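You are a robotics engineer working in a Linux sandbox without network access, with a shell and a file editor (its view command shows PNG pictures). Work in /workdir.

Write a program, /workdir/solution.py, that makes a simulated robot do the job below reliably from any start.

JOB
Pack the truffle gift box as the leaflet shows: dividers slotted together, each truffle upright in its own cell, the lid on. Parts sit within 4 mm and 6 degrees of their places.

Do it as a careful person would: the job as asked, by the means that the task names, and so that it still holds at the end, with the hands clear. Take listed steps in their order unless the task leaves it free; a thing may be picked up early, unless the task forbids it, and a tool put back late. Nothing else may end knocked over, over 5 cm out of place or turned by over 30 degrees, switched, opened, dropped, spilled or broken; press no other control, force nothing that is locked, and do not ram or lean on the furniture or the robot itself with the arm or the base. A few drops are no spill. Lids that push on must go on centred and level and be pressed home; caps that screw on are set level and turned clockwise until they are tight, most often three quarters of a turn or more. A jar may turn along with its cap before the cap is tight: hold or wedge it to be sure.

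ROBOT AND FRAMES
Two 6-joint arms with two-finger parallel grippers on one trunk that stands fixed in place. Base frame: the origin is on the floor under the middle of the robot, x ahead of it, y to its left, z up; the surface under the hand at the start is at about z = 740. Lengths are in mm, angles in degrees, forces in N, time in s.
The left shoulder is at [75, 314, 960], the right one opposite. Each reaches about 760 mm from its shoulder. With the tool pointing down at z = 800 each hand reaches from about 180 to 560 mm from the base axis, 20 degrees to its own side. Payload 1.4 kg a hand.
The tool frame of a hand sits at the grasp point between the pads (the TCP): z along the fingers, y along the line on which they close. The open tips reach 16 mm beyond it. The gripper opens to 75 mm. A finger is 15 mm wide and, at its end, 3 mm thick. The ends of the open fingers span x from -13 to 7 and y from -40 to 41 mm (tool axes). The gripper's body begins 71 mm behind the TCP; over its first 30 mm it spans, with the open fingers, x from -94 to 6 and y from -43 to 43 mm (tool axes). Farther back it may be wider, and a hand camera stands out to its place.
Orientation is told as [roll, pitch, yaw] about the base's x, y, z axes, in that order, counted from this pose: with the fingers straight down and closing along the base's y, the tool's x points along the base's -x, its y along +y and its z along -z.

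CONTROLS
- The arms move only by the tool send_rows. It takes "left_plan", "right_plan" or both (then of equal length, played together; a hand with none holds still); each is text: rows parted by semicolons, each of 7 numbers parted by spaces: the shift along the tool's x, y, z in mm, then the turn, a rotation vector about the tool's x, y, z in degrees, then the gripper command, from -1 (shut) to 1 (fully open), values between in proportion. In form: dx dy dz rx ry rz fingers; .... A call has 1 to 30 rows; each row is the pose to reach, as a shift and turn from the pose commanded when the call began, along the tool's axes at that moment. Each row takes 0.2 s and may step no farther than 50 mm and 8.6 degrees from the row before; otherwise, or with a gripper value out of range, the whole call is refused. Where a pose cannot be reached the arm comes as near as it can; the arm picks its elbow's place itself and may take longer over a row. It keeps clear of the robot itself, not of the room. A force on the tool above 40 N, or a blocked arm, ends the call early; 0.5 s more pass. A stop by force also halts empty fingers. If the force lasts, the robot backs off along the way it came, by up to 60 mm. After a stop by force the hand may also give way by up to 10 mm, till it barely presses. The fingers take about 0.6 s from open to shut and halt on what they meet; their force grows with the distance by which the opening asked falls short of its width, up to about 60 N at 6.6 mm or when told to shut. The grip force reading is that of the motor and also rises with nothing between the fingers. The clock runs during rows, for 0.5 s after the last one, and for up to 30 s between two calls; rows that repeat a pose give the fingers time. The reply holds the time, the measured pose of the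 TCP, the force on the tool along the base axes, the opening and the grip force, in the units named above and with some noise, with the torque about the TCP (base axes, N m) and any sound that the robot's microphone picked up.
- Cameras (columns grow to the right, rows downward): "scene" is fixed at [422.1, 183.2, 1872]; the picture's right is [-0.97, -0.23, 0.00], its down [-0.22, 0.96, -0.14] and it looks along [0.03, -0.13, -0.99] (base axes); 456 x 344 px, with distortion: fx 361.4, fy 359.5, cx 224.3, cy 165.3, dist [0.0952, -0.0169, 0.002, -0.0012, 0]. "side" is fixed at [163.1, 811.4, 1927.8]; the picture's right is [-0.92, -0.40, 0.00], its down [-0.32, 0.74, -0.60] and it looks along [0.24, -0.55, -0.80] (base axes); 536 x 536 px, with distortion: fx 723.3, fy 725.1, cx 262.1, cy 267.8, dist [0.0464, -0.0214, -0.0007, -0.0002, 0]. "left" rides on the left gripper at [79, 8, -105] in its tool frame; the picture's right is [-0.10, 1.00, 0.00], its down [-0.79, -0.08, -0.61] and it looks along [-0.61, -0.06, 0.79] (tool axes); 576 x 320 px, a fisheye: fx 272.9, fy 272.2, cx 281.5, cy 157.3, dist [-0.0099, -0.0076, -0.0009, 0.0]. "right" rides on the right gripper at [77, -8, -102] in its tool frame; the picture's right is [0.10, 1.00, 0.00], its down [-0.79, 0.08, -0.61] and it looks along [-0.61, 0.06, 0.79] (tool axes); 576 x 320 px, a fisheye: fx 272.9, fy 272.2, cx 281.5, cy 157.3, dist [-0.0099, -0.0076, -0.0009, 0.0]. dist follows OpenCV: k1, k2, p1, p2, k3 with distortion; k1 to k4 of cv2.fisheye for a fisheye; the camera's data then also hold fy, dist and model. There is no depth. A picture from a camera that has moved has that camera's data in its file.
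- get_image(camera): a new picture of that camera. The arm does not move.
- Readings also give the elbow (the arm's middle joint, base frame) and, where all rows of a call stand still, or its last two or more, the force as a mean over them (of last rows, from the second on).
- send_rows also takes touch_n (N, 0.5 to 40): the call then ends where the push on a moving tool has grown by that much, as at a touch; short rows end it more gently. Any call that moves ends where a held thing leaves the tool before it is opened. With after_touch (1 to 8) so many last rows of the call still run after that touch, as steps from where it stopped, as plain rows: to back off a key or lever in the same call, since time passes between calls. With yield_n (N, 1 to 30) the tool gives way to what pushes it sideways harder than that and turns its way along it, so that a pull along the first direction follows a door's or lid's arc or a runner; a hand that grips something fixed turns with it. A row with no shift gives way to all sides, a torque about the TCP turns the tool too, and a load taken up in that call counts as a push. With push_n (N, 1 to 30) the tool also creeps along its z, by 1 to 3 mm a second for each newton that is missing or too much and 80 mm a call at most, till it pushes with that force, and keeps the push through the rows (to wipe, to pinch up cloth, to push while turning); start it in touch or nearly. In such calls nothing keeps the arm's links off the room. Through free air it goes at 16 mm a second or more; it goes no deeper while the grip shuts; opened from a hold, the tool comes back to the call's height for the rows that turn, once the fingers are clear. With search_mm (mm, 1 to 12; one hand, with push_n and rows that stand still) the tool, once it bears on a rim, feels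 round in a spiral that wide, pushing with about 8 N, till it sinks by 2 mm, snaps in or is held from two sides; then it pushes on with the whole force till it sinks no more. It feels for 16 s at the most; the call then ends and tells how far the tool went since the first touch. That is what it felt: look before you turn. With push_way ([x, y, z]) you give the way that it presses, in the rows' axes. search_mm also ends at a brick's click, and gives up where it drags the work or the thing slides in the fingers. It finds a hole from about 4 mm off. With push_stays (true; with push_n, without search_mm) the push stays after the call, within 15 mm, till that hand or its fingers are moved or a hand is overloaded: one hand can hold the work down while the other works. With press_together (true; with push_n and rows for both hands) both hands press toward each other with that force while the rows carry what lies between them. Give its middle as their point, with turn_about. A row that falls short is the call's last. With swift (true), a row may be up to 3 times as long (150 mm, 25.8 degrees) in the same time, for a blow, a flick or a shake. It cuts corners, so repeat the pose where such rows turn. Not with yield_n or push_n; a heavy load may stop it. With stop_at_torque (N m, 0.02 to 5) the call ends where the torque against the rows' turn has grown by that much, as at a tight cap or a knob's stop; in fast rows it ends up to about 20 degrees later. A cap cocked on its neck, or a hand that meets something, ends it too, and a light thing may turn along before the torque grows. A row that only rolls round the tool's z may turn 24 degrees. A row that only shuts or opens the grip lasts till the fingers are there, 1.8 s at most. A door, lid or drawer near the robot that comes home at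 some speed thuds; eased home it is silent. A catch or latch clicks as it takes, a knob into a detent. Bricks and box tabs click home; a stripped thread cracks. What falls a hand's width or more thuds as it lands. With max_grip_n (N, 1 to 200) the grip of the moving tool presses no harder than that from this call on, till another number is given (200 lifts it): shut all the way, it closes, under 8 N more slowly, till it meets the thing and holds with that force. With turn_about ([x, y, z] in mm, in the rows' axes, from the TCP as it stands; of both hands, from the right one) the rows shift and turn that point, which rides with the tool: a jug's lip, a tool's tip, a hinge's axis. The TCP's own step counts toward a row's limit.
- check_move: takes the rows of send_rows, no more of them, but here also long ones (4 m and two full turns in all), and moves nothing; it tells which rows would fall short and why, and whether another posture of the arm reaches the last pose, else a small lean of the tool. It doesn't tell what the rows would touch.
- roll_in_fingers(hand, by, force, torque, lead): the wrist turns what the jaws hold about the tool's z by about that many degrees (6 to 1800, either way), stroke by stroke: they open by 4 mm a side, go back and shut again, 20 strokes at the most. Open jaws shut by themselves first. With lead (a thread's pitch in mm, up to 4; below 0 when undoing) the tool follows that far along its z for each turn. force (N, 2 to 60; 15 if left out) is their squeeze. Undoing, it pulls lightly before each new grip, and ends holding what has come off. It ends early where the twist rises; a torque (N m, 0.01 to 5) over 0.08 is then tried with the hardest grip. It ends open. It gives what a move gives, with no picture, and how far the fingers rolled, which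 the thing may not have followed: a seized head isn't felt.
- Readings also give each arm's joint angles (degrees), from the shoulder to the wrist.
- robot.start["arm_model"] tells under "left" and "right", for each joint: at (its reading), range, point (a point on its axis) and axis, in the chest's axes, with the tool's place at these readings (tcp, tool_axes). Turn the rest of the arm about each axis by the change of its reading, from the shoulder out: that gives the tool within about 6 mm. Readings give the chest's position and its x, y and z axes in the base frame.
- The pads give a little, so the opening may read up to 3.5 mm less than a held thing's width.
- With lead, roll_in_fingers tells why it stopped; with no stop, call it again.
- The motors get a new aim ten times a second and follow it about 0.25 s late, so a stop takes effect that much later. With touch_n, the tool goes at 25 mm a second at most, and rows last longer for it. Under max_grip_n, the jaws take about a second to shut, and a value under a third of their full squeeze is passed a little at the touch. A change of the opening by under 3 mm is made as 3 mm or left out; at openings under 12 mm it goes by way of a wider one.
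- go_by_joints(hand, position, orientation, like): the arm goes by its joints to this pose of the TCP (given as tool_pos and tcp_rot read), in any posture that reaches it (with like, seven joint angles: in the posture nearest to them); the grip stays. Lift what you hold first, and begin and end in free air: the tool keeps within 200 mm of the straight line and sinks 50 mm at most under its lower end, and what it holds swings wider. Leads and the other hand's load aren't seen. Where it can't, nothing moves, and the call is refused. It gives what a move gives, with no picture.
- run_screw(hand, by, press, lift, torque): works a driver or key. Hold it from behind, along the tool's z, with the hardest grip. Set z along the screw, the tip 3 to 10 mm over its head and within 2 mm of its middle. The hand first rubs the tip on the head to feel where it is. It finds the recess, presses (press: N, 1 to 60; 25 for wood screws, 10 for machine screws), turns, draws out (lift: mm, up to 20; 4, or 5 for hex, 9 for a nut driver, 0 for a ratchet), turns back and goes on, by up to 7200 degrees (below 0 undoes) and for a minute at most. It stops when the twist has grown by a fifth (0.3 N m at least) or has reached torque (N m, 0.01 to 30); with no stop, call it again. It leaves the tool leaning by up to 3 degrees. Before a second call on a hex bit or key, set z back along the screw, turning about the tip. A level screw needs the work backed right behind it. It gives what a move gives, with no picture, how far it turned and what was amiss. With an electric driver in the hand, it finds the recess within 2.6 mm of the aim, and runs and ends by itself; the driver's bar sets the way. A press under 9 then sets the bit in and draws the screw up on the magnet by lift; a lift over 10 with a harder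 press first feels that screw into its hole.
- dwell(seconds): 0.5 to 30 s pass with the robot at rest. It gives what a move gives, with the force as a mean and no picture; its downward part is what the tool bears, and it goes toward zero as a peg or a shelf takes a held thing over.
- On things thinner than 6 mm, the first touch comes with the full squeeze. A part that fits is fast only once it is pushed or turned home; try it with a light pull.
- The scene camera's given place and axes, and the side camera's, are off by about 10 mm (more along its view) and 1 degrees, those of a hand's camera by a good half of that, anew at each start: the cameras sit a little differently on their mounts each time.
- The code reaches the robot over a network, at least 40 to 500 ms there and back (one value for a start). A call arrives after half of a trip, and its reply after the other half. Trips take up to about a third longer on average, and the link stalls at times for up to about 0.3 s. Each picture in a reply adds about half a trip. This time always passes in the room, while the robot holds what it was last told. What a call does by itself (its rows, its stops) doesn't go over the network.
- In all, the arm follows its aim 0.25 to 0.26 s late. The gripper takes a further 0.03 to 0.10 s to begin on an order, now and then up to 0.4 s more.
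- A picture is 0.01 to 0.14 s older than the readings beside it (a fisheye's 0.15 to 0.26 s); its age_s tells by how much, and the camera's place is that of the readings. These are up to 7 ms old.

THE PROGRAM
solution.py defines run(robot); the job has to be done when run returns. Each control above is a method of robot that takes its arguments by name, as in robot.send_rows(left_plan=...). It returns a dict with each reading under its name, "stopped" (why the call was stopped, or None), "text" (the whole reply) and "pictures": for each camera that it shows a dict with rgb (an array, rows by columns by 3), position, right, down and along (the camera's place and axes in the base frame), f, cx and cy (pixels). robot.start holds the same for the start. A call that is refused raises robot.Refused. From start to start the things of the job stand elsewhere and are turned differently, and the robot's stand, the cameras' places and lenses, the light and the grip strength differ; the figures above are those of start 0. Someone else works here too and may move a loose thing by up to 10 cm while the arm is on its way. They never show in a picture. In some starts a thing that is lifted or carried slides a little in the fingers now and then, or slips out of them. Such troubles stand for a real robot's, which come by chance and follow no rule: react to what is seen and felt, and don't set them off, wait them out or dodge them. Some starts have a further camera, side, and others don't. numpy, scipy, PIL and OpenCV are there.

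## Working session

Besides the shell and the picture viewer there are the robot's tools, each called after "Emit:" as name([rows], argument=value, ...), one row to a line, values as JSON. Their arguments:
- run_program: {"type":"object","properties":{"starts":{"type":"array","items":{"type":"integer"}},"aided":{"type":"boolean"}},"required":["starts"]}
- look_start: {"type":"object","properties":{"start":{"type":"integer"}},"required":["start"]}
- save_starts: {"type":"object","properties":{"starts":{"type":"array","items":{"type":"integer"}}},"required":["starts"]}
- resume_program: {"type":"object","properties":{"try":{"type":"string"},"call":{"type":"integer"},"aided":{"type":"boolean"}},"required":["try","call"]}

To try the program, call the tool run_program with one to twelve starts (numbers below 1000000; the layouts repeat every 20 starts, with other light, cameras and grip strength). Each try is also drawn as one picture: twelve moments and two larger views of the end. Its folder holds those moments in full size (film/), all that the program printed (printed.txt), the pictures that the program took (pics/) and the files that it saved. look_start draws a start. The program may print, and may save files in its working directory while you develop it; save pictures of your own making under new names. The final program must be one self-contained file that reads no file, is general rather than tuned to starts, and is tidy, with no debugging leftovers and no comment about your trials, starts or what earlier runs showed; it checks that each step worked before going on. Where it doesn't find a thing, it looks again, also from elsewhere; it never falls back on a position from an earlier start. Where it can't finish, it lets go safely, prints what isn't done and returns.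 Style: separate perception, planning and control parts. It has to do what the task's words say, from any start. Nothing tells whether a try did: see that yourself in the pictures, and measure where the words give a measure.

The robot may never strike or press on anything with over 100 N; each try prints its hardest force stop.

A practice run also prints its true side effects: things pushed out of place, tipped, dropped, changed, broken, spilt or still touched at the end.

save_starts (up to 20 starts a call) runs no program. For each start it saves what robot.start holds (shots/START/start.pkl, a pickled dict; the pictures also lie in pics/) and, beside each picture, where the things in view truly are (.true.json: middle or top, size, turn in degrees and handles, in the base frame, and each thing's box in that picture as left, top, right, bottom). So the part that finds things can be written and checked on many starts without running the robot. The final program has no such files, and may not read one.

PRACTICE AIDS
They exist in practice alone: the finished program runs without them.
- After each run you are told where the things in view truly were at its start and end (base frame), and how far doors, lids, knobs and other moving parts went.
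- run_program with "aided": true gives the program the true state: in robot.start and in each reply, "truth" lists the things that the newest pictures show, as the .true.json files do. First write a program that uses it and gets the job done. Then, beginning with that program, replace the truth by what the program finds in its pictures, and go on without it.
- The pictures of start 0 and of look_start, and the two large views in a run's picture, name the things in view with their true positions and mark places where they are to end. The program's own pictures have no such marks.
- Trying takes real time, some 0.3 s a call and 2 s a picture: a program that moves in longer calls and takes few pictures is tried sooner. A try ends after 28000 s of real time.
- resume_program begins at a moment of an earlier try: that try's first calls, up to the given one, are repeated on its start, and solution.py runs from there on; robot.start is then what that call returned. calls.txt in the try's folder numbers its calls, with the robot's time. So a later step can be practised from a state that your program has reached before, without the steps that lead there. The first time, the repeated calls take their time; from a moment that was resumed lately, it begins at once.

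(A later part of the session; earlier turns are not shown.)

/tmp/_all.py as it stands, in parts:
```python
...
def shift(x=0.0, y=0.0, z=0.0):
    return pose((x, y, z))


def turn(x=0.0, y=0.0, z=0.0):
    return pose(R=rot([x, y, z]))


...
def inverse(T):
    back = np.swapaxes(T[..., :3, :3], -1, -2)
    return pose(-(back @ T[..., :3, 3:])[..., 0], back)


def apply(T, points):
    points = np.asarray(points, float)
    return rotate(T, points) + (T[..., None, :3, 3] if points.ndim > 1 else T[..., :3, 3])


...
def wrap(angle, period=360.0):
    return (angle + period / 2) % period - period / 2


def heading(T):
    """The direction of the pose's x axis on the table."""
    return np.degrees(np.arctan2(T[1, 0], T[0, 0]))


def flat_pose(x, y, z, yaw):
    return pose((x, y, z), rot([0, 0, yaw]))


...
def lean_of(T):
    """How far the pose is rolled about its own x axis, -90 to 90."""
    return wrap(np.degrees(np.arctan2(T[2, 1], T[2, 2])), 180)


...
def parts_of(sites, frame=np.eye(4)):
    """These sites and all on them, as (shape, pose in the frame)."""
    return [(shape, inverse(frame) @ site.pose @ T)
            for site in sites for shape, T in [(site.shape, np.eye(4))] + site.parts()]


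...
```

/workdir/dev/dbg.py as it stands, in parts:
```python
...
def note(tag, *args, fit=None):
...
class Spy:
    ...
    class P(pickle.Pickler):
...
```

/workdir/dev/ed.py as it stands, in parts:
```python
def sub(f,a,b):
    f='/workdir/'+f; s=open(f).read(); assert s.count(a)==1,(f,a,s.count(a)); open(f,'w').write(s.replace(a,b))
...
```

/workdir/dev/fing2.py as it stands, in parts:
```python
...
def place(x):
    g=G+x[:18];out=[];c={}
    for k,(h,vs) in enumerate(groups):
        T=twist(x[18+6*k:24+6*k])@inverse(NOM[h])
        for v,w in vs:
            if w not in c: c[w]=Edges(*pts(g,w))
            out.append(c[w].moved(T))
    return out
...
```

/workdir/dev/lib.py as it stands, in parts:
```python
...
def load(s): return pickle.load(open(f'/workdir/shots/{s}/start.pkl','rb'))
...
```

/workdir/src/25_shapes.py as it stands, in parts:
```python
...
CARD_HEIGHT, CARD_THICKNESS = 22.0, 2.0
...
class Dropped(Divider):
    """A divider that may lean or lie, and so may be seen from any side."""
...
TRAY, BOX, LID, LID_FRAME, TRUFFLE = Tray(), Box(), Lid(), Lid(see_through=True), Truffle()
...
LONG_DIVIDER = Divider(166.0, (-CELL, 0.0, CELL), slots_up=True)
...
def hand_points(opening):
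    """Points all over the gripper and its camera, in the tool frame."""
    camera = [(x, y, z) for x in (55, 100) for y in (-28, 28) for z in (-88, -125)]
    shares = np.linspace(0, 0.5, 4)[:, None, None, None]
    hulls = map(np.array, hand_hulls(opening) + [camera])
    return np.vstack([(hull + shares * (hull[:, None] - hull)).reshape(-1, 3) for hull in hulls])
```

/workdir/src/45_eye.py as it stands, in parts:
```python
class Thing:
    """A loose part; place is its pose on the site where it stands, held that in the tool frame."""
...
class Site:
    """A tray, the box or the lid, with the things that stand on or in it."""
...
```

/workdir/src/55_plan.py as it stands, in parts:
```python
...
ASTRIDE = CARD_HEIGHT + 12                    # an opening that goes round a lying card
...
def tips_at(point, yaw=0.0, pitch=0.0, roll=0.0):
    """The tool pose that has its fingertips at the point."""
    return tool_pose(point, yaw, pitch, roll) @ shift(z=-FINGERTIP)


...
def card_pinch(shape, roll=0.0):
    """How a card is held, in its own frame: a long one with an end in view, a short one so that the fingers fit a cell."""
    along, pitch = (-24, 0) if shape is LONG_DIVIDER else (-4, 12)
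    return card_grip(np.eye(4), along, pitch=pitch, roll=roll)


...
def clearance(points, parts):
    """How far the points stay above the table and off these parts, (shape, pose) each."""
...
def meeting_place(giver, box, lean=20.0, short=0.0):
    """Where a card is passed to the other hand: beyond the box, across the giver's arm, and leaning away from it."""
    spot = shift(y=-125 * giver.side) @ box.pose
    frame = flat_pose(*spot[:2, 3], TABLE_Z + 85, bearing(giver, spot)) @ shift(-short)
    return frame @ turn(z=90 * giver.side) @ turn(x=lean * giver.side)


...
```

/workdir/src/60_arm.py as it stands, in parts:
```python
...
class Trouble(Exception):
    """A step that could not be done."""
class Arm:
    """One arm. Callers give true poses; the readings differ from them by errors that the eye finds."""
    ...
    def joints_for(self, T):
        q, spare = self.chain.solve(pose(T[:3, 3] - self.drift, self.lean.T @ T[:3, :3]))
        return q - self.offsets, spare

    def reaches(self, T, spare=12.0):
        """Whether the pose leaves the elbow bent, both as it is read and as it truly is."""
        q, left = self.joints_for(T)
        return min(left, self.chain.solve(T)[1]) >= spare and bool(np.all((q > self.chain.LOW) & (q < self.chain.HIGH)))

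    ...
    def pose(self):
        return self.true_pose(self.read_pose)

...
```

```bash
cd /workdir && cat src/80_job.py; cat src/25_shapes.py; cat dev/mk.sh dev/e8.py dev/e25.py dev/lib.py
```

```text
class Packer:
    """The job, step by step. A step that runs into trouble is begun again after a fresh look round."""

    TRIES = 5

    def __init__(self, robot):
        self.robot = robot
        self.left, self.right = self.arms = [Arm(robot, hand) for hand in ("left", "right")]
        self.box, self.lid = Site("box", BOX), Site("lid", LID)
        self.trays = {arm: Site(arm.hand + " tray", TRAY) for arm in self.arms}
        self.box_at_hand = self.troubled = False
        self.taken = None   # for the card under way: its arm, itself, and what else stood on its tray
        self.reopenings = 0
        self.steps = self.plan()

    def plan(self):
        """The steps, as (name, function, its arguments)."""
        return ([("wake the %s arm" % arm.hand, wake, arm) for arm in (self.right, self.left)]
                + [("find the box, the lid and the trays", self.take_overview)]
                + [("calibrate the %s arm" % arm.hand, self.calibrate, arm) for arm in self.arms]
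                + [("place a " + kind, self.place_card, kind, place) for kind, place in DIVIDERS]
                + [("place a %s truffle" % kind, self.place_truffle, kind, place) for kind, place in TRUFFLES]
                + [("push the %s tray back" % arm.hand, self.tidy, arm) for arm in self.arms]
                + self.plan_closing())

    def plan_closing(self):
        return [("check the truffles", self.inspect), ("match the arms", self.match), ("put the lid on", self.close_box),
                ("check the truffles under the lid", self.inspect_closed)]

    def work(self):
        """Goes through the steps, and returns the names of those that aren't done."""
        undone = []
        while self.steps:
            checkpoint(self)
            name, step, *arguments = self.steps[0]
            if not any(self.attempt(name, step, arguments) for _ in range(self.TRIES)):
                if self.carrier or step not in (self.tidy, self.inspect, self.match):
                    break
                undone.append(name)
            self.steps.pop(0)
        return undone + [name for name, *_ in self.steps]

    def attempt(self, name, step, arguments):
        try:
            if self.troubled:
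                self.recover()
            step(*arguments)
            self.troubled = False
        except Trouble as trouble:
            print("Trouble (%s): %s" % (name, trouble))
            note("TROUBLE", name, trouble)
            self.troubled = True
        return not self.troubled

    @property
    def carrier(self):
        """The arm that holds something, if any."""
        return next((arm for arm in self.arms if arm.load), None)

    def use(self, arm):
        """Gives the work space to this arm."""
        for other in self.arms:
            if other is not arm:
                other.park()
        return arm

    def recover(self):
        """Clears the hands, and forgets what may have changed."""
        for arm in self.arms:
            if not arm.load and arm.closed:
                arm.fingers(arm.opening + 4 if arm.opening > 16 else 16)
            arm.park()
            if arm.load:
                check_load(arm, arm.eye.view())
            self.trays[arm].things = []
        self.box_at_hand = False
        self.take_overview()

    def take_overview(self):
        """Finds the sites with the fixed cameras."""
        for arm in self.arms:
            arm.park()
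        sites = {"box": self.box, "lid": self.lid, "left": self.trays[self.left], "right": self.trays[self.right]}
        for camera in ("scene", "side", "scene"):
            if sites and camera in self.robot.start["pictures"]:
                for name, found in overview(View(self.robot.get_image(camera=camera)["pictures"][camera])).items():
                    if found is not None and name in sites:
                        sites.pop(name).take_hint(found)
        for site in sites.values():
            if site.pose is None:
                raise Trouble("can't find the " + site.name)

    def bring_box(self):
        """Makes sure that the box stands at the work place."""
        for _ in range(4):
            if self.box_at_hand:
                return
            arm = self.use(self.right if self.left.load else self.left)
            find(arm, self.box)
            self.box_at_hand = at_work_place(self.box, 32, 14)
            if not self.box_at_hand:
                fetch_box(arm, self.box)
        raise Trouble("the box doesn't come along")

    def calibrate(self, arm):
        self.bring_box()
        calibrate(self.use(arm), self.box)

    def choose(self, kind):
        """The nearest loose part of this kind, and the arm that has it on its tray. A lying truffle's kind is unsure."""
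        def choices(unsure=()):
            return [(arm, thing) for arm, tray in self.trays.items() for thing in tray.things
                    if thing.kind == kind or thing.shape in unsure]

        for arm in sorted(self.arms, key=lambda arm: len(self.trays[arm].things)):
            if not choices():
                survey(self.use(arm), self.trays[arm], self.box, self.lid)
        options = choices() or choices(TOPPLED if kind in FLAVOURS else ())
        if not options:
            raise Trouble("can't find a " + kind)
        return min(options, key=lambda choice: self.trays[choice[0]].distance(choice[1]))

    def packed(self, kind, place):
        upright = [thing for thing in self.box.things if thing.kind == kind and thing.shape not in TOPPLED]
        return next((thing for thing in upright if np.linalg.norm((thing.place - place)[:3, 3]) < 12), None)

    def rescue(self, arm, site, truffle):
        tray = self.trays[arm]
        rescue(self.use(arm), site, truffle, tray, [self.box, self.lid, *self.trays.values()])
        survey(arm, tray, self.box, self.lid)

    def gather_strays(self):
        """Takes stock of the box, and brings truffles that have gone astray in or near it to a tray."""
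        arm = self.use(self.left)
        for _ in range(4):
            survey_box(self.box, look_into(arm, self.box, ROUND_BOX), self.trays.values())
            packed = [self.packed(kind, place) for kind, place in TRUFFLES]
            strays = [truffle for truffle in self.box.truffles if truffle not in packed]
            note("strays", tell(self.box), len(strays))
            if not strays:
                return
            if not self.trays[arm].things:
                survey(arm, self.trays[arm], self.box, self.lid)
            self.rescue(arm, self.box, max(strays, key=lambda truffle: truffle.place[2, 3]))

    def ready_truffle(self, kind):
        """Like choose. A truffle that lies, or stands where the hand has no room, is looked at again and then set right."""
        for looks in range(5):
            arm, truffle = self.choose(kind)
            if is_ready(arm, self.trays[arm], truffle, self.box):
                return arm, truffle
            if looks:
                self.rescue(arm, self.trays[arm], truffle)
            else:
                survey(self.use(arm), self.trays[arm], self.box, self.lid)
        raise Trouble("can't stand a %s up" % kind)

    def pick_card(self, kind):
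        """Takes up the card that was taken last, if it has gone astray, and otherwise the next one from its tray."""
        if self.taken and self.taken[1].source:
            arm, _, left_on_tray = self.taken
            self.trays[arm].things = left_on_tray
            site, card = seek_card(self.use(arm), self.trays[arm], self.box, kind)
            if abs(lean_of(card.place)) > STEEPEST:
                take_lying_card(arm, site, card, self.trays[arm], self.box)
            else:
                take_card(arm, site, card)
        else:
            arm, card = self.choose(kind)
            self.taken = arm, card, [thing for thing in self.trays[arm].things if thing is not card]
            pull_tray(self.use(arm), self.trays[arm], card)
            take_card(arm, self.trays[arm], card)

    def place_card(self, kind, place):
        """Brings a divider from its tray to its place in the box, unless it is there."""
        self.bring_box()
        if self.troubled and not self.carrier and not self.packed(kind, place):
            find_seated(self.box, look_into(self.use(self.left), self.box), kind, place)
        if not self.packed(kind, place):
            if not self.carrier:
                self.pick_card(kind)
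            if isinstance(self.carrier.load.shape, Dropped):
                hand_over(*sorted(self.arms, key=lambda arm: arm.load is None), self.box)
            set_card(self.use(self.carrier), self.box, facing_on(self.box, place, -45 * self.carrier.side))
        self.taken = None

    def place_truffle(self, kind, place):
        """The same for a truffle."""
        if self.carrier and self.carrier.load.kind != kind:
            put_back(self.carrier)
        self.bring_box()
        if self.troubled and not self.carrier and not self.packed(kind, place):
            self.gather_strays()
        if not self.packed(kind, place):
            arm, truffle = (self.carrier, self.carrier.load) if self.carrier else self.ready_truffle(kind)
            place = facing_on(self.box, place, -45 * arm.side)
            if not self.use(arm).load:
                take_truffle(arm, self.trays[arm], truffle, place)
            set_truffle(arm, self.box, place)

    def tidy(self, arm):
        tray = self.trays[arm]
        if tray.home is not None:
            return_tray(self.use(arm), tray)

    def inspect(self):
        """Looks at all truffles once more, and sets right those that are missing or off their places."""
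        for _ in range(4):
            for kind, place in TRUFFLES:
                self.place_truffle(kind, place)
            views = look_into(self.use(self.left), self.box)
            for _, place in TRUFFLES:
                check_cell(self.box, views, place)
            parts = [(self.packed(kind, place), place) for kind, place in TRUFFLES]
            note("inspect", *["%+.1f,%+.1f" % tuple(t.place[:2, 3] - p[:2, 3]) if t else None for t, p in parts])
            if not all(truffle for truffle, _ in parts):
                raise Trouble("a truffle is missing from its cell")
            askew = [(truffle, place) for truffle, place in parts if apart(truffle.place, place) > TOLERANCE]
            if not askew:
                return
            for truffle, cell in askew:
                centre_truffle(self.left, self.box, truffle, cell)
        raise Trouble("a truffle stays off its place")

    def match(self):
        self.bring_box()
        self.right.attend(self.lid)   # so that the lid's site keeps the corrections as they are now
        watch_box(self.left, self.box)
        match_arms(self.right, self.left, self.box)

    @property
    def lid_is_over_box(self):
        return apart(self.lid.pose, self.box.last_seen) < BOX_SIZE[1]

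    def close_box(self):
        arm, watcher = self.right, self.left
        if not arm.load:
            if self.lid_is_over_box:
                self.box.pose, self.lid.pose = self.box.last_seen, at_height(self.lid.pose, TABLE_Z + WINDOW)
                watch_box(watcher, self.box)
                if is_closed(watcher, self.box):
                    return
            find(self.use(arm), self.lid)
            take_lid(arm, self.lid)
        self.bring_box()
        watch_box(watcher, self.box)
        see_box(watcher, self.box)
        set_lid(arm, watcher, self.box)

    def inspect_closed(self):
        """The box may have had a jolt while the lid went on: then it is opened, and the last steps are done anew."""
        if jolted_truffles(self.use(self.left), self.box):
            if self.reopenings == 2:
                raise Trouble("a truffle stays off its place")
            print("Truffles have shifted under the lid.")
            self.reopenings += 1
            self.lid.pose = self.box.pose @ lid_seat(self.box)
            self.steps += [("take the lid off again", self.open_box)] + self.plan_closing()

    def open_box(self):
        """Takes the lid back to where it lay, unless it slips off elsewhere."""
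        arm = self.use(self.right)
        if not arm.load and self.lid_is_over_box:
            on_box = Site("lid", LID)   # a site of its own, since the arm's errors differ there
            on_box.pose, on_box.home = at_height(self.lid.pose, lid_seat(self.box)[2, 3] + TABLE_Z), self.lid.home
            arm.attend(self.box)
            find(arm, on_box)
            take_lid(arm, on_box)
        if arm.load:
            self.lid.pose, arm.load.source = self.lid.home, self.lid
            put_back(arm)

    def withdraw(self):
        for arm in sorted(self.arms, key=lambda arm: arm.load is not None):
            with suppress(Trouble):
                if arm.load:
                    put_back(arm)
            with suppress(Trouble):
                arm.let_go(max(arm.opening + 3, 16) if arm.closed else arm.asked_opening)
                arm.park()


def run(robot):
    packer = Packer(robot)
    undone = packer.work()
    packer.withdraw()
    for name in undone:
        print("Not done:", name)


# ======================================================================
# The things of the job, each in its own frame: origin under its middle, x along it
# ======================================================================

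TABLE_Z = 740.0
TRAY_SIZE = np.array([154.8, 124.6, 8.0])       # half length, half width, height
BOX_SIZE = np.array([88.5, 67.5, 39.0])
BOX_WALL = 5.0
RIB_TOP = 27.0
CELL = 42.0
LID_SIZE = np.array([93.4, 72.7, 13.5])
LID_SKIRT = 9.0
KNOB_RADIUS, KNOB_FOOT, KNOB_TOP = 11.8, 22.0, 36.0
CARD_HEIGHT, CARD_THICKNESS = 22.0, 2.0
STEEPEST = 56.0                                # a card that leans farther lies: no finger gets behind its top
GOLD_BLOOM = 0.6                               # how much thicker a card looks in pictures
TRUFFLE_RADIUS, TRUFFLE_MIDDLE = 14.8, 15.2
CUP_FOOT, CUP_RIM, CUP_HEIGHT = 11.0, 14.5, 13.0
FINGERTIP = 16.0


class Edges:
    """Sample points on edges, with each edge's direction and the way to its brighter side, if known."""

    def __init__(self, points=(), tangents=(), brighter=(0, 0, 0)):
        self.points = np.reshape(np.asarray(points, float), (-1, 3))
        self.tangents = np.reshape(np.asarray(tangents, float), (-1, 3))
        self.brighter = np.zeros_like(self.points) + brighter

    @staticmethod
    def line(corners, spacing=3.0, brighter=(0, 0, 0)):
        edges = Edges()
        corners = np.asarray(corners, float)
        for a, b in zip(corners[:-1], corners[1:]):
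            count = max(1, int(round(np.linalg.norm(b - a) / spacing)))
            shares = (np.arange(count)[:, None] + 0.5) / count
            edges += Edges(a + shares * (b - a), np.tile(unit(b - a), (count, 1)), brighter)
        return edges

    @staticmethod
    def rectangle(x, y, z, inside=0, spacing=3.0):
        """A level rectangle; inside is 1 where it is brighter within, -1 where darker."""
< truncated lines 335-438 >
..., side, 1), (end, side, CARD_HEIGHT - 1)], 2.5, (-end, 0, 0))
        for end in (self.half, -self.half) if abs(eye[1]) < 0.2 * eye[2] else ():
            z = 0 if eye[0] / end > 1 else CARD_HEIGHT
            edges += Edges.line([(end, -0.3, z), (end, 0.3, z)], 0.12, (-end, 0, 0))
        return edges


class Dropped(Divider):
    """A divider that may lean or lie, and so may be seen from any side."""

    def __init__(self, divider):
        self.half, self.blocks = divider.half, divider.blocks

    def outline(self, eye):
        middle = np.array([0, 0, CARD_HEIGHT / 2])
        half = middle + (self.half, (CARD_THICKNESS + GOLD_BLOOM) / 2, 0)
        edges = Edges()
        for along, s, t in product((0, 2), (1, -1), (1, -1)):
            rim, face, length = s * np.eye(3)[2 - along], t * np.eye(3)[1], half * np.eye(3)[along]
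            corner = middle + half * (rim + face)
            if ((eye - corner) @ rim > 0) != ((eye - corner) @ face > 0):
                edges += Edges.line([corner - length, corner + length], 1.5 if along else 4, -rim - face)
        return edges


class Seated(Shape):
    """A divider in the box, where its bright top shows best."""

    def __init__(self, divider):
        y = (CARD_THICKNESS + GOLD_BLOOM) / 2
        lines = [Edges.line([(a, side * y, CARD_HEIGHT), (b, side * y, CARD_HEIGHT)], 3, (0, -side, 0))
                 for a, b in divider.stretches for side in (1, -1)]
        super().__init__(sum(lines, Edges()), divider.blocks)


class Lid(Shape):
    def __init__(self, see_through=False):
        x, y, z = LID_SIZE
        frame, bar = 15.4, 10.0
        pane = (x - frame - bar) / 2
        edges = Edges.rectangle(x, y, z, 1) + Edges.rectangle(x, y, 0, 0, 5) + uprights(x, y, 0, z)
        for side in (1, -1):
            edges += Edges.rectangle(pane, y - frame, z).moved(shift(side * (bar + pane)))
        panes_out = walls(x, y, frame, z) + [block(bar, y, LID_SKIRT, z)]
        super().__init__(edges, (panes_out if see_through else [block(x, y, 0, z)]) + [block(9, 9, z, KNOB_TOP - 1)])

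    def outline(self, eye):
        across = unit(np.cross(eye, UP)) * KNOB_RADIUS
        sides = [Edges.line([side * across + (0, 0, z) for z in (KNOB_FOOT, KNOB_TOP - 3)], 2) for side in (1, -1)]
        return sum(sides, self.edges)


class Truffle(Shape):
    """A ball in a cup, with its top along the axis. However it lies, its frame stays level under the ball's middle."""

    CENTRE = np.array([0, 0, TRUFFLE_MIDDLE])

    def __init__(self, axis=UP):
        self.axis = axis
        self.stance = pose(self.CENTRE, rot(unit(np.cross(UP, axis)) * np.degrees(np.arccos(axis[2])))) @ pose(-self.CENTRE)
        super().__init__(Edges(), [block(x, y, 0, 2 * TRUFFLE_MIDDLE) for x, y in ((14, 7), (11, 11), (7, 14))])

    @staticmethod
    def rims(centres, eye, count):
        """Points and tangents round the outlines of balls, lowest point first."""
        ray = centres[..., None, :] - eye
        share = TRUFFLE_RADIUS / np.linalg.norm(ray, axis=-1, keepdims=True)
        across = unit(np.cross(ray, [0.01, 0.02, 1]))
        down = np.cross(unit(ray), across)
        angles = np.linspace(0, 2 * np.pi, count, endpoint=False)[:, None]
        outward = np.cos(angles) * down + np.sin(angles) * across
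        points = centres[..., None, :] - ray * share ** 2 + outward * TRUFFLE_RADIUS * np.sqrt(1 - share ** 2)
        return points, np.cross(unit(ray), outward)

    @staticmethod
    def cups(feet, eye, count):
        """Points and tangents along the near side of standing cups, at their feet and at their rims."""
        angles = np.arctan2(*(eye - feet).T[1::-1])[:, None] + np.linspace(-1, 1, count)
        outward = np.stack([np.cos(angles), np.sin(angles), 0 * angles], -1)
        points = feet[:, None] + np.hstack([CUP_FOOT * outward, CUP_RIM * outward + (0, 0, CUP_HEIGHT)])
        return points, np.cross(UP, np.hstack([outward, outward]))

    def outline(self, eye):
        return self._upright_outline(apply(inverse(self.stance), eye)).moved(self.stance)

    def _upright_outline(self, eye):
        ball = Edges(*self.rims(self.CENTRE, eye, 44))
        edges = ball[ball.points[:, 2] > TRUFFLE_MIDDLE - 1]
        flare = (CUP_RIM - CUP_FOOT) / CUP_HEIGHT
        steepness = (CUP_FOOT + flare * eye[2]) / max(np.hypot(*eye[:2]), 1e-6)
        if abs(steepness) > 0.8:
            return edges
        angles = np.arctan2(eye[1], eye[0]) + np.linspace(-1, 1, 11) * np.arccos(steepness)
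        outward = np.stack([np.cos(angles), np.sin(angles), 0 * angles], 1)
        along = np.cross(UP, outward)
        foot, rim = CUP_FOOT * outward, CUP_RIM * outward + (0, 0, CUP_HEIGHT)
        bottom = Edges(foot, along, outward).moved(turn(z=0 if eye[2] > 0 else 180))
        edges += bottom + Edges(rim, along, UP)[1:-1]
        return sum((Edges.line([foot[k], rim[k]], 2.5, outward[k]) for k in (0, -1)), edges)

    def hides(self, points, eye):
        ray = points - eye
        along = np.clip(((self.CENTRE - eye) * ray).sum(1) / (ray * ray).sum(1), 0, 1)
        return np.linalg.norm(eye + along[:, None] * ray - self.CENTRE, axis=1) < TRUFFLE_RADIUS - 0.2


TRAY, BOX, LID, LID_FRAME, TRUFFLE = Tray(), Box(), Lid(), Lid(see_through=True), Truffle()
AIR = Shape(Edges(), [])   # for a site that shows nothing: there the hand goes by its readings
TOPPLED = [Truffle(rot([0, 0, yaw]) @ rot([0, tilt, 0]) @ UP) for tilt in (75, 100, 127) for yaw in range(0, 360, 15)]
LONG_DIVIDER = Divider(166.0, (-CELL, 0.0, CELL), slots_up=True)
SHORT_DIVIDER = Divider(122.0, (-CELL / 2, CELL / 2), slots_up=False)
LONG_SEATED, SHORT_SEATED = Seated(LONG_DIVIDER), Seated(SHORT_DIVIDER)
CELLS = [pose((u * CELL, v * CELL, BOX_WALL)) for u in (-1.5, -0.5, 0.5, 1.5) for v in (-1, 0, 1)]
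UPRIGHT = {"long divider": LONG_DIVIDER, "short divider": SHORT_DIVIDER}
SEATED = {"long divider": LONG_SEATED, "short divider": SHORT_SEATED}


def visible_edges(parts, eye, others=()):
    """The edges of the parts, (shape, pose) each, that neither they nor the others hide from the eye.

    Edges that point at the eye don't show, nor does gold card against gold card.
    """
    edges = sum((shape.outline(apply(inverse(T), eye)).moved(T) for shape, T in parts), Edges())
    edges = edges[np.abs((unit(edges.points - eye) * edges.tangents).sum(1)) < 0.95]
    for shape, T in list(parts) + list(others):
        back = inverse(T)
        edges = edges[~shape.hides(apply(back, edges.points), apply(back, eye))]
        if isinstance(shape, Divider) and isinstance(parts[0][0], Divider):
            backdrop = eye + 2 * (edges.points - 2 * unit(edges.brighter) - eye)
            edges = edges[~shape.hides(apply(back, backdrop), apply(back, eye))]
    return edges.facing(eye)


def finger_edges(opening):
    """The fingers' outline as their camera sees it, in the tool frame."""
    lines = [[(6, 2.3, 16), (6, 0.7, 16)], [(6, 3.2, 14.5), (6.3, 7.2, -9.7)], [(6.4, 8, -12.6), (6.7, 17.7, -37)]]
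    if opening > 30:
        lines.append([(-10, 0.15, 12.5), (-43, 1.75, -26.8)])
    return sum((Edges.line([(x, side * (y + opening / 2), z) for x, y, z in line], 1.6)
                for line in lines for side in (1, -1)), Edges())


def hand_hulls(opening):
    """Convex pieces that cover the gripper, in the tool frame."""
    knuckle = [(6.4, 0, -11), (6.4, 7.5, -11), (-30, 1, -11), (-30, 7.5, -11)]
    pieces = [knuckle + [(6, 0, 16), (6, 3, 16), (-7, 0, 16), (-7, 3, 16)],
              knuckle + [(7, 0, -70), (7, 27, -58), (7, 27, -72), (-80, 3, -70), (-80, 25, -72), (-54, 2, -40)]]
    hulls = [[(x, side * (y + opening / 2), z) for x, y, z in piece] for piece in pieces for side in (1, -1)]
    return hulls + [[(x, y, z) for x in (8, -40, -94) for y in (-46, -15, 15, 46) for z in (-66, -100)]]


def hand_points(opening):
    """Points all over the gripper and its camera, in the tool frame."""
    camera = [(x, y, z) for x in (55, 100) for y in (-28, 28) for z in (-88, -125)]
    shares = np.linspace(0, 0.5, 4)[:, None, None, None]
    hulls = map(np.array, hand_hulls(opening) + [camera])
    return np.vstack([(hull + shares * (hull[:, None] - hull)).reshape(-1, 3) for hull in hulls])
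cd /workdir; cat src/*.py dev/dbg.py dev/$1.py > solution.py; python -c "import ast;ast.parse(open('solution.py').read())"


def main(robot):
    if robot.start['t'] > 1:
        job = restore(robot)
    else:
        job = Packer(robot); watch({a.hand: a.eye for a in job.arms})
    undone = job.work()
    job.withdraw()
    if undone: print('Not done from', undone[0], len(undone))


def main(robot):
    job = restore(robot); job.troubled = True
    undone = job.work()
    job.withdraw()
    if undone: print('Not done from', undone[0], len(undone))
import glob,pickle,json,sys
_src=''.join(open(f).read() for f in sorted(glob.glob('/workdir/src/*.py')))
open('/tmp/_all.py','w').write(_src)
exec(compile(_src,'/tmp/_all.py','exec'))
np.set_printoptions(precision=2,suppress=True,linewidth=170)
def load(s): return pickle.load(open(f'/workdir/shots/{s}/start.pkl','rb'))
def from_rpy(a): return Rotation.from_euler('xyz',a,degrees=True).as_matrix()@FINGERS_DOWN
def read_pose(d,h): return pose(d[h+'_tool_pos'],from_rpy(d[h+'_tcp_rot']))
def draw(view,pts,sc=2,cols=None,crop=None):
    im=cv2.resize(view.rgb[...,::-1],None,fx=sc,fy=sc,interpolation=cv2.INTER_CUBIC)
    if not isinstance(pts,list): pts=[pts]
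    for k,P in enumerate(pts):
        c=(cols or [(0,255,0),(255,0,255),(255,255,0),(0,0,255),(255,0,0)])[k%5]
        for u in view.pixels(P):
            x,y=np.rint((u+.5)*sc-.5).astype(int)
            if 0<=x<im.shape[1] and 0<=y<im.shape[0]: im[y:y+1+(sc>2),x:x+1+(sc>2)]=c
    if view.fisheye: im=im[::-1,::-1].copy()
    if crop: im=im[int(crop[1]*sc):int(crop[3]*sc),int(crop[0]*sc):int(crop[2]*sc)]
    return im
def sheet(ims,cols,out='/tmp/a.png'):
    H=max(i.shape[0] for i in ims);W=max(i.shape[1] for i in ims)
    ims=[cv2.copyMakeBorder(i,0,H-i.shape[0],0,W-i.shape[1],0) for i in ims]
    while len(ims)%cols: ims.append(ims[0]*0)
    cv2.imwrite(out,np.vstack([np.hstack(ims[i:i+cols]) for i in range(0,len(ims),cols)]))
class ShapeFit(Fit):
    """place(x)-> list of Edges in camera frames; for identification only"""
    def __init__(s,views,place,spread):
        Fit.__init__(s,[(v,e,None) for v,e in zip(views,place(np.zeros(len(spread))))],spread);s.place=place;s.views=views
    def _outlines(s,x,stride=1): return [v.outline(e.points,e.tangents) for v,e in zip(s.views,s.place(x))]
    def _jacobian(s,at,normals):
        return np.stack([((np.vstack([v.pixels(e.points) for v,e in zip(s.views,s.place(s.x+0.01*d))])-at)*normals).sum(1)/0.01 for d in np.eye(len(s.x))],1)
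NOM={'left':pose([79,7.8,-105],rot([-28.37,-31.35,91.73])),'right':pose([79,-7.8,-104.2],rot([-30.53,-27.72,81.08]))}
def note(*a,**k): pass
KIND={'gift box':BOX,'long divider':LONG_DIVIDER,'short divider':SHORT_DIVIDER}
def true_things(log):
    """all things ever listed, by rounded position (for static scenes)"""
    out={}
    for e in log:
        for t in e['truth'] or []:
            out[(t['name'],tuple(t['centre']))]=t
    return list(out.values())
def true_part(t):
    n=t['name'];sh=KIND.get(n) or (TRUFFLE if 'truffle' in n else LID if 'lid' in n else None)
    return sh and (sh,flat_pose(*t['centre'][:2],t['foot_top_z'][0],t['yaw']))
def logged_view(e):
    v=View(e['pic']);st=e['state'][e['cam']]
    for hull in hand_hulls(e['read'][e['cam']+'_gripper_width']): v.hide(apply(inverse(st['mount']),hull),3)
    v.pose=st['pose']@st['mount'];return v
def show_fit(fit,sc=1.5):
    ims={}
    for (view,_,_),(at,_),shown,good in zip(fit.sights,fit._outlines(fit.x),fit.shown,fit.matched):
        im=ims.setdefault(id(view.rgb),cv2.resize(view.rgb[...,::-1],None,fx=sc,fy=sc,interpolation=cv2.INTER_CUBIC))
        for u,g in zip(at[shown>0],good[shown>0]):
            x,y=np.rint((u+.5)*sc-.5).astype(int);im[y:y+2,x:x+2]=(0,255,0) if g else (0,0,255)
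    return [i[::-1,::-1] for i in ims.values()]
def restore(path,robot=None):
    class U(pickle.Unpickler):
        def persistent_load(s,k): return robot if k=='robot' else {} if k=='reply' else globals()[k]
    return U(open(path,'rb')).load()[1]
def site_of(L):
    s=Site(L['shape'],globals()[L['shape']]); s.pose=L['pose']; s.things=[Thing(k,globals()[n],T) for k,n,T in L['things']]; return s
class StubArm:
    def __init__(s,e): s.hand=e['cam']; s.pose=e['state'][s.hand]['pose']; s.opening=e['read'][s.hand+'_gripper_width']; s.load=None
    def correct(s,c): s.pose=displaced(s.pose,c)
def stub_eye(e):
    eye=Eye.__new__(Eye); eye.arm=StubArm(e); eye.mount=e['state'][e['cam']]['mount']; eye.picture=lambda:View(e['pic'])
    for sh,T in held_of(e.get('look',{'held':[]})): eye.arm.load=Thing('x',sh,None); eye.arm.load.held=T
    return eye
def held_of(L): return [(globals()[n],T) for n,T in L['held']]
MAT=TRAY
def looks(r,cam='left'):
    L=load_log(r)
    return [e for e in L if e['cam']==cam and e.get('look') and e['look']['result'] is not None]
def posed(e,grey=None):
    v=logged_view(e); v.pose=e['look']['result']
    if grey is not None: v.grey=grey
    return v
def grey_of(E): return tray_colour([posed(e) for e in E if e['look']['shape'] in('TRAY','MAT')][:3])
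def tell(site): return [(t.kind[:3],*(site.pose@t.place)[:3,3].round().astype(int).tolist())+(() if t.shape is TRUFFLE else ('az%d'%np.degrees(np.arctan2(*(site.pose[:3,:3]@t.shape.axis)[1::-1])),'t%d'%np.degrees(np.arccos(t.shape.axis[2])))) for t in site.truffles]
PAL=np.array([(40,70,140),(255,255,255),(180,80,255),(200,0,0),(120,200,120),(60,160,60),(0,220,220)],np.uint8)
def patch_ims(site,view,t,S=100):
    c,eye=apply(t.place,Truffle.CENTRE),view.pose[:3,3]; tw=unit(eye-c); ac=unit(np.cross((0,0,1),tw)); up=np.cross(tw,ac)
    g=np.linspace(-24,24,S); P=c+g[None,:,None]*ac-g[:,None,None]*up
    col,sh=view.sample(P); m=materials(view,P); lab=PAL[m.argmax(-1)]*m.any(-1)[...,None]
    im=np.clip(col[...,::-1]*1.5,0,255).astype(np.uint8).copy(); lab=lab.astype(np.uint8)
    e=t.shape.outline(apply(inverse(t.place),eye)).moved(t.place).points; e=eye+(e-eye)*(np.linalg.norm(eye-c)/((eye-e)@tw))[:,None]
    for p in e:
        x,y=int(round(((p-c)@ac+24)/48*(S-1))),int(round((24-(p-c)@up)/48*(S-1)))
        if 0<=x<S and 0<=y<S: im[y,x]=(0,255,0)
    return [im,lab]

for _k, _s in enumerate(TOPPLED): globals()['TOPPLED_%d' % _k] = _s
class _P: pass

class LazyPic(dict):
    def __missing__(s,k):
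        if k!='rgb': raise KeyError(k)
        return cv2.imread(s['path'])[...,::-1].copy()
def load_log(r):
    L=pickle.load(open(f'/workdir/runs/{r}/log.pkl','rb'))
    P=sorted(p for p in glob.glob(f'/workdir/runs/{r}/pics/*.png') if not p.split('/')[-1].startswith('000'))
    P.sort(key=lambda p:int(p.split('/')[-1].split('_')[0]))
    for e,p in zip(L,P[-len(L):] if len(P)>=len(L) else [None]*len(L)): e['pic']=LazyPic(e['pic'],path=p)
    return L
```

```bash
cd /workdir && sed -n '/^class Tray/,/^class Box/p;/^class Divider/,/^class Dropped/p' src/25_shapes.py | head -80; cat > dev/t46.py <<'E'
exec(open('/workdir/dev/lib.py').read())
class R: start=load(0)
Eye=lambda *a:None
arm=Arm(R,'left')
box=Site('box',BOX); box.pose=flat_pose(409,12,740,90)
tray=Site('t',TRAY); tray.pose=flat_pose(450,343,740,-1)
tray.things=[Thing('r',TRUFFLE,inverse(tray.pose)@flat_pose(x,y,748,0)) for x in (340,400,460) for y in (260,318,376,434)]
for flip in (0,1):
  T=flat_pose(547,314,749,-91+180*flip)@turn(x=90)@shift(z=-11)
  card=Thing('long divider',Dropped(LONG_DIVIDER),inverse(tray.pose)@T); card.shape=LONG_DIVIDER
  if card.place[2,1]*arm.side<0: card.place=card.place@turn(z=180)
  T=tray.pose@card.place; meeting=meeting_place(arm,box); parts=parts_of((tray,box))
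  other=KDTree(apply(card_pinch(card.shape,-lean_of(meeting)/2),hand_points(18)))
  roll=wrap(90-lean_of(T),180)/2; tips=(0,0,-3.5-CARD_HEIGHT/2*abs(np.radians(roll)))
  print('flip',flip,lean_of(T),heading(T))
  for along,yaw,pitch in product(np.linspace(-1,1,15)[::2]*(card.shape.half-9),(0,180),(0,15)):
    grip=shift(along,0,CARD_HEIGHT/2)@turn(x=roll-90*arm.side)@tips_at(tips,yaw,pitch)
    pts=apply(grip,hand_points(ASTRIDE))
    print(int(along),yaw,pitch,'clear %.1f other %.1f'%(clearance(apply(shift(z=5)@T,pts),parts),other.query(pts)[0].min()-6),[(int(arm.joints_for(p@grip)[1]),arm.reaches(p@grip,6)) for p in (T,shift(z=60)@T,meeting)], int(heading(T@grip)))
E
python dev/t46.py; cat src/20_kin.py
```

```text
class Tray(Shape):
    def __init__(self):
        x, y, z = TRAY_SIZE
        super().__init__(Edges.rectangle(x, y, z - 0.6, 1, 6), [block(x, y, 0, z - 0.6)])

    def outline(self, eye):
        outward = np.cross(self.edges.tangents, UP)
        near = ((eye - self.edges.points) * outward).sum(1) > 0
        return self.edges[~near] + self.edges[near].moved(shift(z=1.5 - TRAY_SIZE[2]))


class Box(Shape):
class Divider(Shape):
    def __init__(self, length, slots, slots_up):
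        self.half = length / 2
        y, top = CARD_THICKNESS / 2, CARD_HEIGHT
        whole = [(-self.half, self.half)]
        slot_sides = [slot + side for slot in slots for side in (-2.5, 2.5)]
        self.stretches = stops = np.sort([*whole[0]] + slot_sides).reshape(-1, 2)
        self.tops = sum((Edges.line([(a, 0, top), (b, 0, top)]) for a, b in (stops if slots_up else whole)), Edges())
        self.notches = np.array([(slot, 0, top - 5 if slots_up else 5) for slot in slots])
        self.feet = sum((Edges.line([(a, 0, 0), (b, 0, 0)]) for a, b in (whole if slots_up else stops)), Edges())
        super().__init__(Edges(), [block(self.half, y, 0, top)])

    def outline(self, eye):
        edges = Edges()
        for side in np.array([0.5, -0.5]) * (CARD_THICKNESS + GOLD_BLOOM):
            shows = eye[1] / side > 1
            line = self.feet if shows else self.tops
            edges += Edges(line.points + (0, side, 0), line.tangents, (0, -side, 0))
            for end in (self.half, -self.half):
                if shows != (eye[0] / end > 1) and abs(eye[1]) > 0.15 * eye[2]:
                    edges += Edges.line([(end, side, 1), (end, side, CARD_HEIGHT - 1)], 2.5, (-end, 0, 0))
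        for end in (self.half, -self.half) if abs(eye[1]) < 0.2 * eye[2] else ():
            z = 0 if eye[0] / end > 1 else CARD_HEIGHT
            edges += Edges.line([(end, -0.3, z), (end, 0.3, z)], 0.12, (-end, 0, 0))
        return edges


class Dropped(Divider):
flip 0 -90.0 -91.0
-74 0 0 clear 3.1 other 5.7 [(44, True), (35, True), (225, True)] 89
-74 0 15 clear 1.5 other 17.8 [(32, True), (23, True), (223, True)] 89
-74 180 0 clear 3.1 other 31.3 [(27, True), (19, True), (208, True)] -91
-74 180 15 clear 1.5 other 22.3 [(42, True), (32, True), (225, True)] -91
-52 0 0 clear 3.1 other -4.3 [(46, True), (37, True), (226, True)] 89
-52 0 15 clear 1.5 other -0.3 [(37, True), (27, True), (227, True)] 89
-52 180 0 clear 3.1 other 10.3 [(33, True), (24, True), (214, True)] -91
-52 180 15 clear 1.5 other 3.4 [(44, True), (35, True), (228, True)] -91
-31 0 0 clear 3.1 other -4.3 [(47, True), (38, True), (226, True)] 89
-31 0 15 clear 1.5 other -3.6 [(41, True), (31, True), (229, True)] 89
-31 180 0 clear 3.1 other -4.7 [(37, True), (28, True), (219, True)] -91
-31 180 15 clear 1.5 other -4.6 [(46, True), (36, True), (230, True)] -91
-10 0 0 clear 3.1 other -3.3 [(47, True), (38, True), (225, True)] 89
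-10 0 15 clear 1.5 other -5.5 [(44, True), (34, True), (231, True)] 89
-10 180 0 clear 3.1 other -4.1 [(41, True), (32, True), (222, True)] -91
-10 180 15 clear 1.5 other -5.3 [(47, True), (37, True), (231, True)] -91
10 0 0 clear 3.1 other -3.7 [(46, True), (37, True), (222, True)] 89
10 0 15 clear 1.5 other -5.4 [(46, True), (36, True), (231, True)] 89
10 180 0 clear 3.1 other -4.0 [(44, True), (35, True), (225, True)] -91
10 180 15 clear 1.5 other -5.6 [(47, True), (37, True), (231, True)] -91
31 0 0 clear 3.1 other 8.8 [(44, True), (35, True), (219, True)] 89
31 0 15 clear 1.5 other 2.6 [(47, True), (37, True), (230, True)] 89
31 180 0 clear 3.1 other -3.7 [(46, True), (37, True), (226, True)] -91
31 180 15 clear 1.5 other 2.2 [(46, True), (36, True), (229, True)] -91
52 0 0 clear 3.1 other 22.3 [(42, True), (33, True), (214, True)] 89
52 0 15 clear 1.5 other 13.9 [(47, True), (37, True), (228, True)] 89
52 180 0 clear 3.1 other 5.9 [(47, True), (38, True), (226, True)] -91
52 180 15 clear 1.5 other 14.5 [(44, True), (34, True), (227, True)] -91
74 0 0 clear 3.1 other 27.1 [(38, True), (29, True), (208, True)] 89
74 0 15 clear 1.5 other 25.9 [(46, True), (37, True), (225, True)] 89
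74 180 0 clear 3.1 other 14.9 [(47, True), (38, True), (225, True)] -91
74 180 15 clear 1.5 other 26.2 [(41, True), (32, True), (223, True)] -91
flip 1 -90.0 89.00000000000001
-74 0 0 clear 3.1 other 5.7 [(47, True), (38, True), (225, True)] -91
-74 0 15 clear 1.5 other 17.8 [(41, True), (32, True), (223, True)] -91
-74 180 0 clear 3.1 other 31.3 [(38, True), (29, True), (208, True)] 89
-74 180 15 clear 1.5 other 22.3 [(46, True), (37, True), (225, True)] 89
-52 0 0 clear 3.1 other -4.3 [(47, True), (38, True), (226, True)] -91
-52 0 15 clear 1.5 other -0.3 [(44, True), (34, True), (227, True)] -91
-52 180 0 clear 3.1 other 10.3 [(42, True), (33, True), (214, True)] 89
-52 180 15 clear 1.5 other 3.4 [(47, True), (37, True), (228, True)] 89
-31 0 0 clear 3.1 other -4.3 [(46, True), (37, True), (226, True)] -91
-31 0 15 clear 1.5 other -3.6 [(46, True), (36, True), (229, True)] -91
-31 180 0 clear 3.1 other -4.7 [(44, True), (35, True), (219, True)] 89
-31 180 15 clear 1.5 other -4.6 [(47, True), (37, True), (230, True)] 89
-10 0 0 clear 3.1 other -3.3 [(44, True), (35, True), (225, True)] -91
-10 0 15 clear 1.5 other -5.5 [(47, True), (37, True), (231, True)] -91
-10 180 0 clear 3.1 other -4.1 [(46, True), (37, True), (222, True)] 89
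-10 180 15 clear 1.5 other -5.3 [(46, True), (36, True), (231, True)] 89
10 0 0 clear 3.1 other -3.7 [(41, True), (32, True), (222, True)] -91
10 0 15 clear 1.5 other -5.4 [(47, True), (37, True), (231, True)] -91
10 180 0 clear 3.1 other -4.0 [(47, True), (38, True), (225, True)] 89
10 180 15 clear 1.5 other -5.6 [(44, True), (34, True), (231, True)] 89
31 0 0 clear 3.1 other 8.8 [(37, True), (28, True), (219, True)] -91
31 0 15 clear 1.5 other 2.6 [(46, True), (36, True), (230, True)] -91
31 180 0 clear 3.1 other -3.7 [(47, True), (38, True), (226, True)] 89
31 180 15 clear 1.5 other 2.2 [(41, True), (31, True), (229, True)] 89
52 0 0 clear 3.1 other 22.3 [(33, True), (24, True), (214, True)] -91
52 0 15 clear 1.5 other 13.9 [(44, True), (35, True), (228, True)] -91
52 180 0 clear 3.1 other 5.9 [(46, True), (37, True), (226, True)] 89
52 180 15 clear 1.5 other 14.5 [(37, True), (27, True), (227, True)] 89
74 0 0 clear 3.1 other 27.1 [(27, True), (19, True), (208, True)] -91
74 0 15 clear 1.5 other 25.9 [(42, True), (32, True), (225, True)] -91
74 180 0 clear 3.1 other 14.9 [(44, True), (35, True), (225, True)] 89
74 180 15 clear 1.5 other 26.2 [(32, True), (23, True), (223, True)] 89


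class Kinematics:
    """The arm's chain: swing, shoulder, elbow, wrist pitch, wrist roll, tool spin."""

    UPPER, FORE, WRIST = 264.0, 252.24, 74.0
    TOOL = pose((-44.0, 0.0, -166.3), FINGERS_DOWN)
    LOW = np.array([-140.0, -80.0, 12.0, -250.0, -85.0, -115.0])
    HIGH = np.array([140.0, 115.0, 158.0, -80.0, 85.0, 115.0])

    def __init__(self, side):
        self.root = np.array([60.0, 300.0 * side, 960.0])

    def frames(self, q):
        """The pose of each link at its joint, then that of the tool."""
        offsets = (self.root, (20, 0, 0), (0, 0, self.UPPER), (0, 0, self.FORE), (0, 0, -self.WRIST), (0, 0, 0))
        frames, T = [], np.eye(4)
        for k, (offset, axis) in enumerate(zip(offsets, JOINT_AXES)):
            T = T @ pose(offset, rot(q[..., k, None] * axis))
            frames.append(T)
        return frames + [T @ self.TOOL]

    def forward(self, q):
        return self.frames(q)[-1]

    def solve(self, T):
        """The joint angles for a tool pose, and how many mm the arm has to spare."""
        wrist = T @ inverse(self.TOOL)
        x, y, z = wrist[:3, 3] - self.root
        swing = np.degrees(np.arctan2(y, x))
        pitch, roll, spin = Rotation.from_matrix(rot([0, 0, -swing]) @ wrist[:3, :3]).as_euler("YXZ", degrees=True)
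        out = np.hypot(x, y) - 20 + self.WRIST * np.sin(np.radians(pitch))
        up = z + self.WRIST * np.cos(np.radians(pitch))
        span = np.hypot(out, up)
        bend = np.arccos(np.clip((span ** 2 - self.UPPER ** 2 - self.FORE ** 2) / (2 * self.UPPER * self.FORE), -1, 1))
        shoulder = np.arctan2(out, up) - np.arctan2(self.FORE * np.sin(bend), self.UPPER + self.FORE * np.cos(bend))
        shoulder, bend = np.degrees([shoulder, bend])
        return np.array([swing, shoulder, bend, pitch - shoulder - bend, roll, spin]), self.UPPER + self.FORE - span
```

```bash
cd /workdir && cat dev/ed.py dev/dbg.py | head -120; python - <<'E'
exec(open('/workdir/dev/ed.py').read())
sub('55_plan', '''    if not options:
        raise Trouble("can't get at the lost " + card.kind)''','''    note("lying", (T @ shift(z=11))[:3, 3], heading(T), float(lean_of(T)), site.name, [(type(s).__name__, P[:3, 3].round()) for s, P in parts if not isinstance(s, Truffle)])
    if not options:
        raise Trouble("can't get at the lost " + card.kind)''')
E
grep -n '"lying"' src/*.py | cut -c1-80
```

```text
def sub(f,a,b):
    f='/workdir/'+f; s=open(f).read(); assert s.count(a)==1,(f,a,s.count(a)); open(f,'w').write(s.replace(a,b))
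def cut(f,a,b,new):
    f='/workdir/'+f; s=open(f).read(); i=s.index(a); j=s.index(b,i) if b else len(s); open(f,'w').write(s[:i]+new+s[j:])


import pickle, time
np.set_printoptions(precision=2, suppress=True, linewidth=200)
NOTES = open('notes.txt', 'w'); LOG = []; T0 = time.time(); STATE = {'n': 0, 'truth': None, 'pic': None}


def note(tag, *args, fit=None):
    print('%4d %4.0f %s' % (STATE['n'], time.time() - T0, tag), *['%.2f' % a if isinstance(a, float) else a for a in args], flush=True, file=NOTES)
    if fit is not None and fit.sights:
        im = cv2.resize(fit.sights[0][0].rgb[..., ::-1], None, fx=2, fy=2, interpolation=cv2.INTER_CUBIC)
        for (view, _, _), (at, _), shown, good in zip(fit.sights, fit._outlines(fit.x), fit.shown, fit.matched):
            if view.rgb is not fit.sights[0][0].rgb: continue
            for u, g in zip(at[shown > 0], good[shown > 0]):
                x, y = np.rint(u * 2 + .5).astype(int); im[y:y + 2, x:x + 2] = (0, 255, 0) if g else (0, 0, 255)
        STATE['k'] = STATE.get('k', 0) + 1
        cv2.imwrite('fit_%03d_%03d_%s.jpg' % (STATE['n'], STATE['k'], tag), im[::-1, ::-1], [1, 93, cv2.IMWRITE_JPEG_SAMPLING_FACTOR, cv2.IMWRITE_JPEG_SAMPLING_FACTOR_444])


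class Spy:
    def __init__(s, robot): s.robot = robot; s.start = robot.start; s.Refused = robot.Refused; s.last = robot.start

    def __getattr__(s, name):
        def call(**kw):
            STATE['n'] += 1
            r = getattr(s.robot, name)(**kw)
            if r.get('truth'): STATE['truth'] = r['truth']
            if name == 'get_image':
                LOG.append(dict(n=STATE['n'], cam=kw['camera'], pic={k: v for k, v in r['pictures'][kw['camera']].items() if k != 'rgb'}, truth=r.get('truth'),
                                read={k: v for k, v in s.last.items() if k not in ('pictures', 'truth', 'text')},
                                state={k: copy.deepcopy(f()) for k, f in WATCH.items()}))
            else: s.last = r
            return r
        return call


WATCH = {}; MOVES = []
for _k, _s in enumerate(TOPPLED): globals()['TOPPLED_%d' % _k] = _s
del _s


def tell(site): return [(t.kind[:3],*(site.pose@t.place)[:3,3].round().astype(int).tolist())+(('az%d'%np.degrees(np.arctan2(*(site.pose[:3,:3]@t.shape.axis)[1::-1])),) if t.shape in TOPPLED else ()) for t in site.things if t.shape not in SEATED.values()]


_look = Eye.look
def look(self, site, spreads=(NEAR, FAR), covers=(), **kw):
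    names = {id(v): k for k, v in globals().items() if isinstance(v, Shape)}; load = self.arm.load
    info = dict(shape=names[id(site.shape)], pose=site.pose, things=[(t.kind, names[id(t.shape)], t.place) for t in site.things],
                held=[(names[id(load.shape)], load.held)] if load else [], covers=[(names[id(s)], T) for s, T in covers], spreads=spreads)
    view = _look(self, site, spreads, covers, **kw)
    info['result'] = view.pose if view else None; LOG[-1]['look'] = info
    return view
Eye.look = look


def watch(eyes):
    for h, e in eyes.items():
        WATCH[h] = lambda e=e: dict(mount=e.mount, pose=e.arm.pose, offsets=e.arm.offsets, drift=e.arm.drift, lean=e.arm.lean)


def checkpoint(job):
    save(job, '%02d' % len(job.steps)); note('step', job.steps[0][0])


def run(robot):
    try: main(Spy(robot))
    except Trouble as e: print('TROUBLE', e)
    finally: pickle.dump(LOG, open('log.pkl', 'wb'))


def save(job, name):
    """checkpoint for resume_program"""
    robot = job.robot
    class P(pickle.Pickler):
        def persistent_id(s, o):
            if o is robot: return 'robot'
            if isinstance(o, Shape): return next(k for k, v in globals().items() if v is o)
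            if isinstance(o, (type, type(save))) and globals().get(o.__name__) is o: return o.__name__
            if isinstance(o, dict) and 'pictures' in o: return 'reply'
    steps, job.steps = job.steps, len(job.steps)
    P(open('cp_%s.pkl' % name, 'wb')).dump((STATE['n'], job)); job.steps = steps; note('checkpoint', name, 'call', STATE['n'])
    open('cp_%s.key' % name, 'w').write(repr(robot.last['left_tool_pos'] + robot.last['right_tool_pos']))


def restore(robot, path=None):
    import glob
    if path is None:
        here = np.array(list(robot.start['left_tool_pos']) + list(robot.start['right_tool_pos']))
        keys = sorted(glob.glob('/workdir/runs/*/cp_*.key'), reverse=True)
        path = min(keys, key=lambda k: round(np.abs(np.array(eval(open(k).read())) - here).max(), 2))[:-3] + 'pkl'
    print('resumed', path)
    class U(pickle.Unpickler):
        def persistent_load(s, k): return robot if k == 'robot' else robot.start if k == 'reply' else globals()[k]
    STATE['n'], job = U(open(path, 'rb')).load(); watch({a.hand: a.eye for a in job.arms})
    age = int(path.split("/")[-2][:3]); job.steps = job.plan()[-job.steps - (age < 40) - (age < 46):]; job.__dict__.setdefault("reopenings", 0); job.__dict__.setdefault("taken", None); job.troubled = False; [a.__dict__.setdefault("grip_force", 0) for a in job.arms]; [t.__dict__.setdefault("earlier", []) for t in job.trays.values()]
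    return job


def truth(name, near=None):
    ts = [t for t in STATE['truth'] or [] if name in t['name']]
    if near is not None: ts = sorted(ts, key=lambda t: np.hypot(*(near[:2, 3] - t['centre'][:2])))[:1]
    return [(*[int(v) for v in t['centre']], int(t['yaw']), t['tilt']) for t in ts]


def report(site):
    print('site', site.pose[:3, 3], round(heading(site.pose), 1), [(t.kind[:5], *np.round((site.pose @ t.place)[:2, 3]).astype(int).tolist()) for t in site.things])Traceback (most recent call last):
  File "<stdin>", line 2, in <module>
  File "<string>", line 3, in sub
FileNotFoundError: [Errno 2] No such file or directory: '/workdir/55_plan'
```

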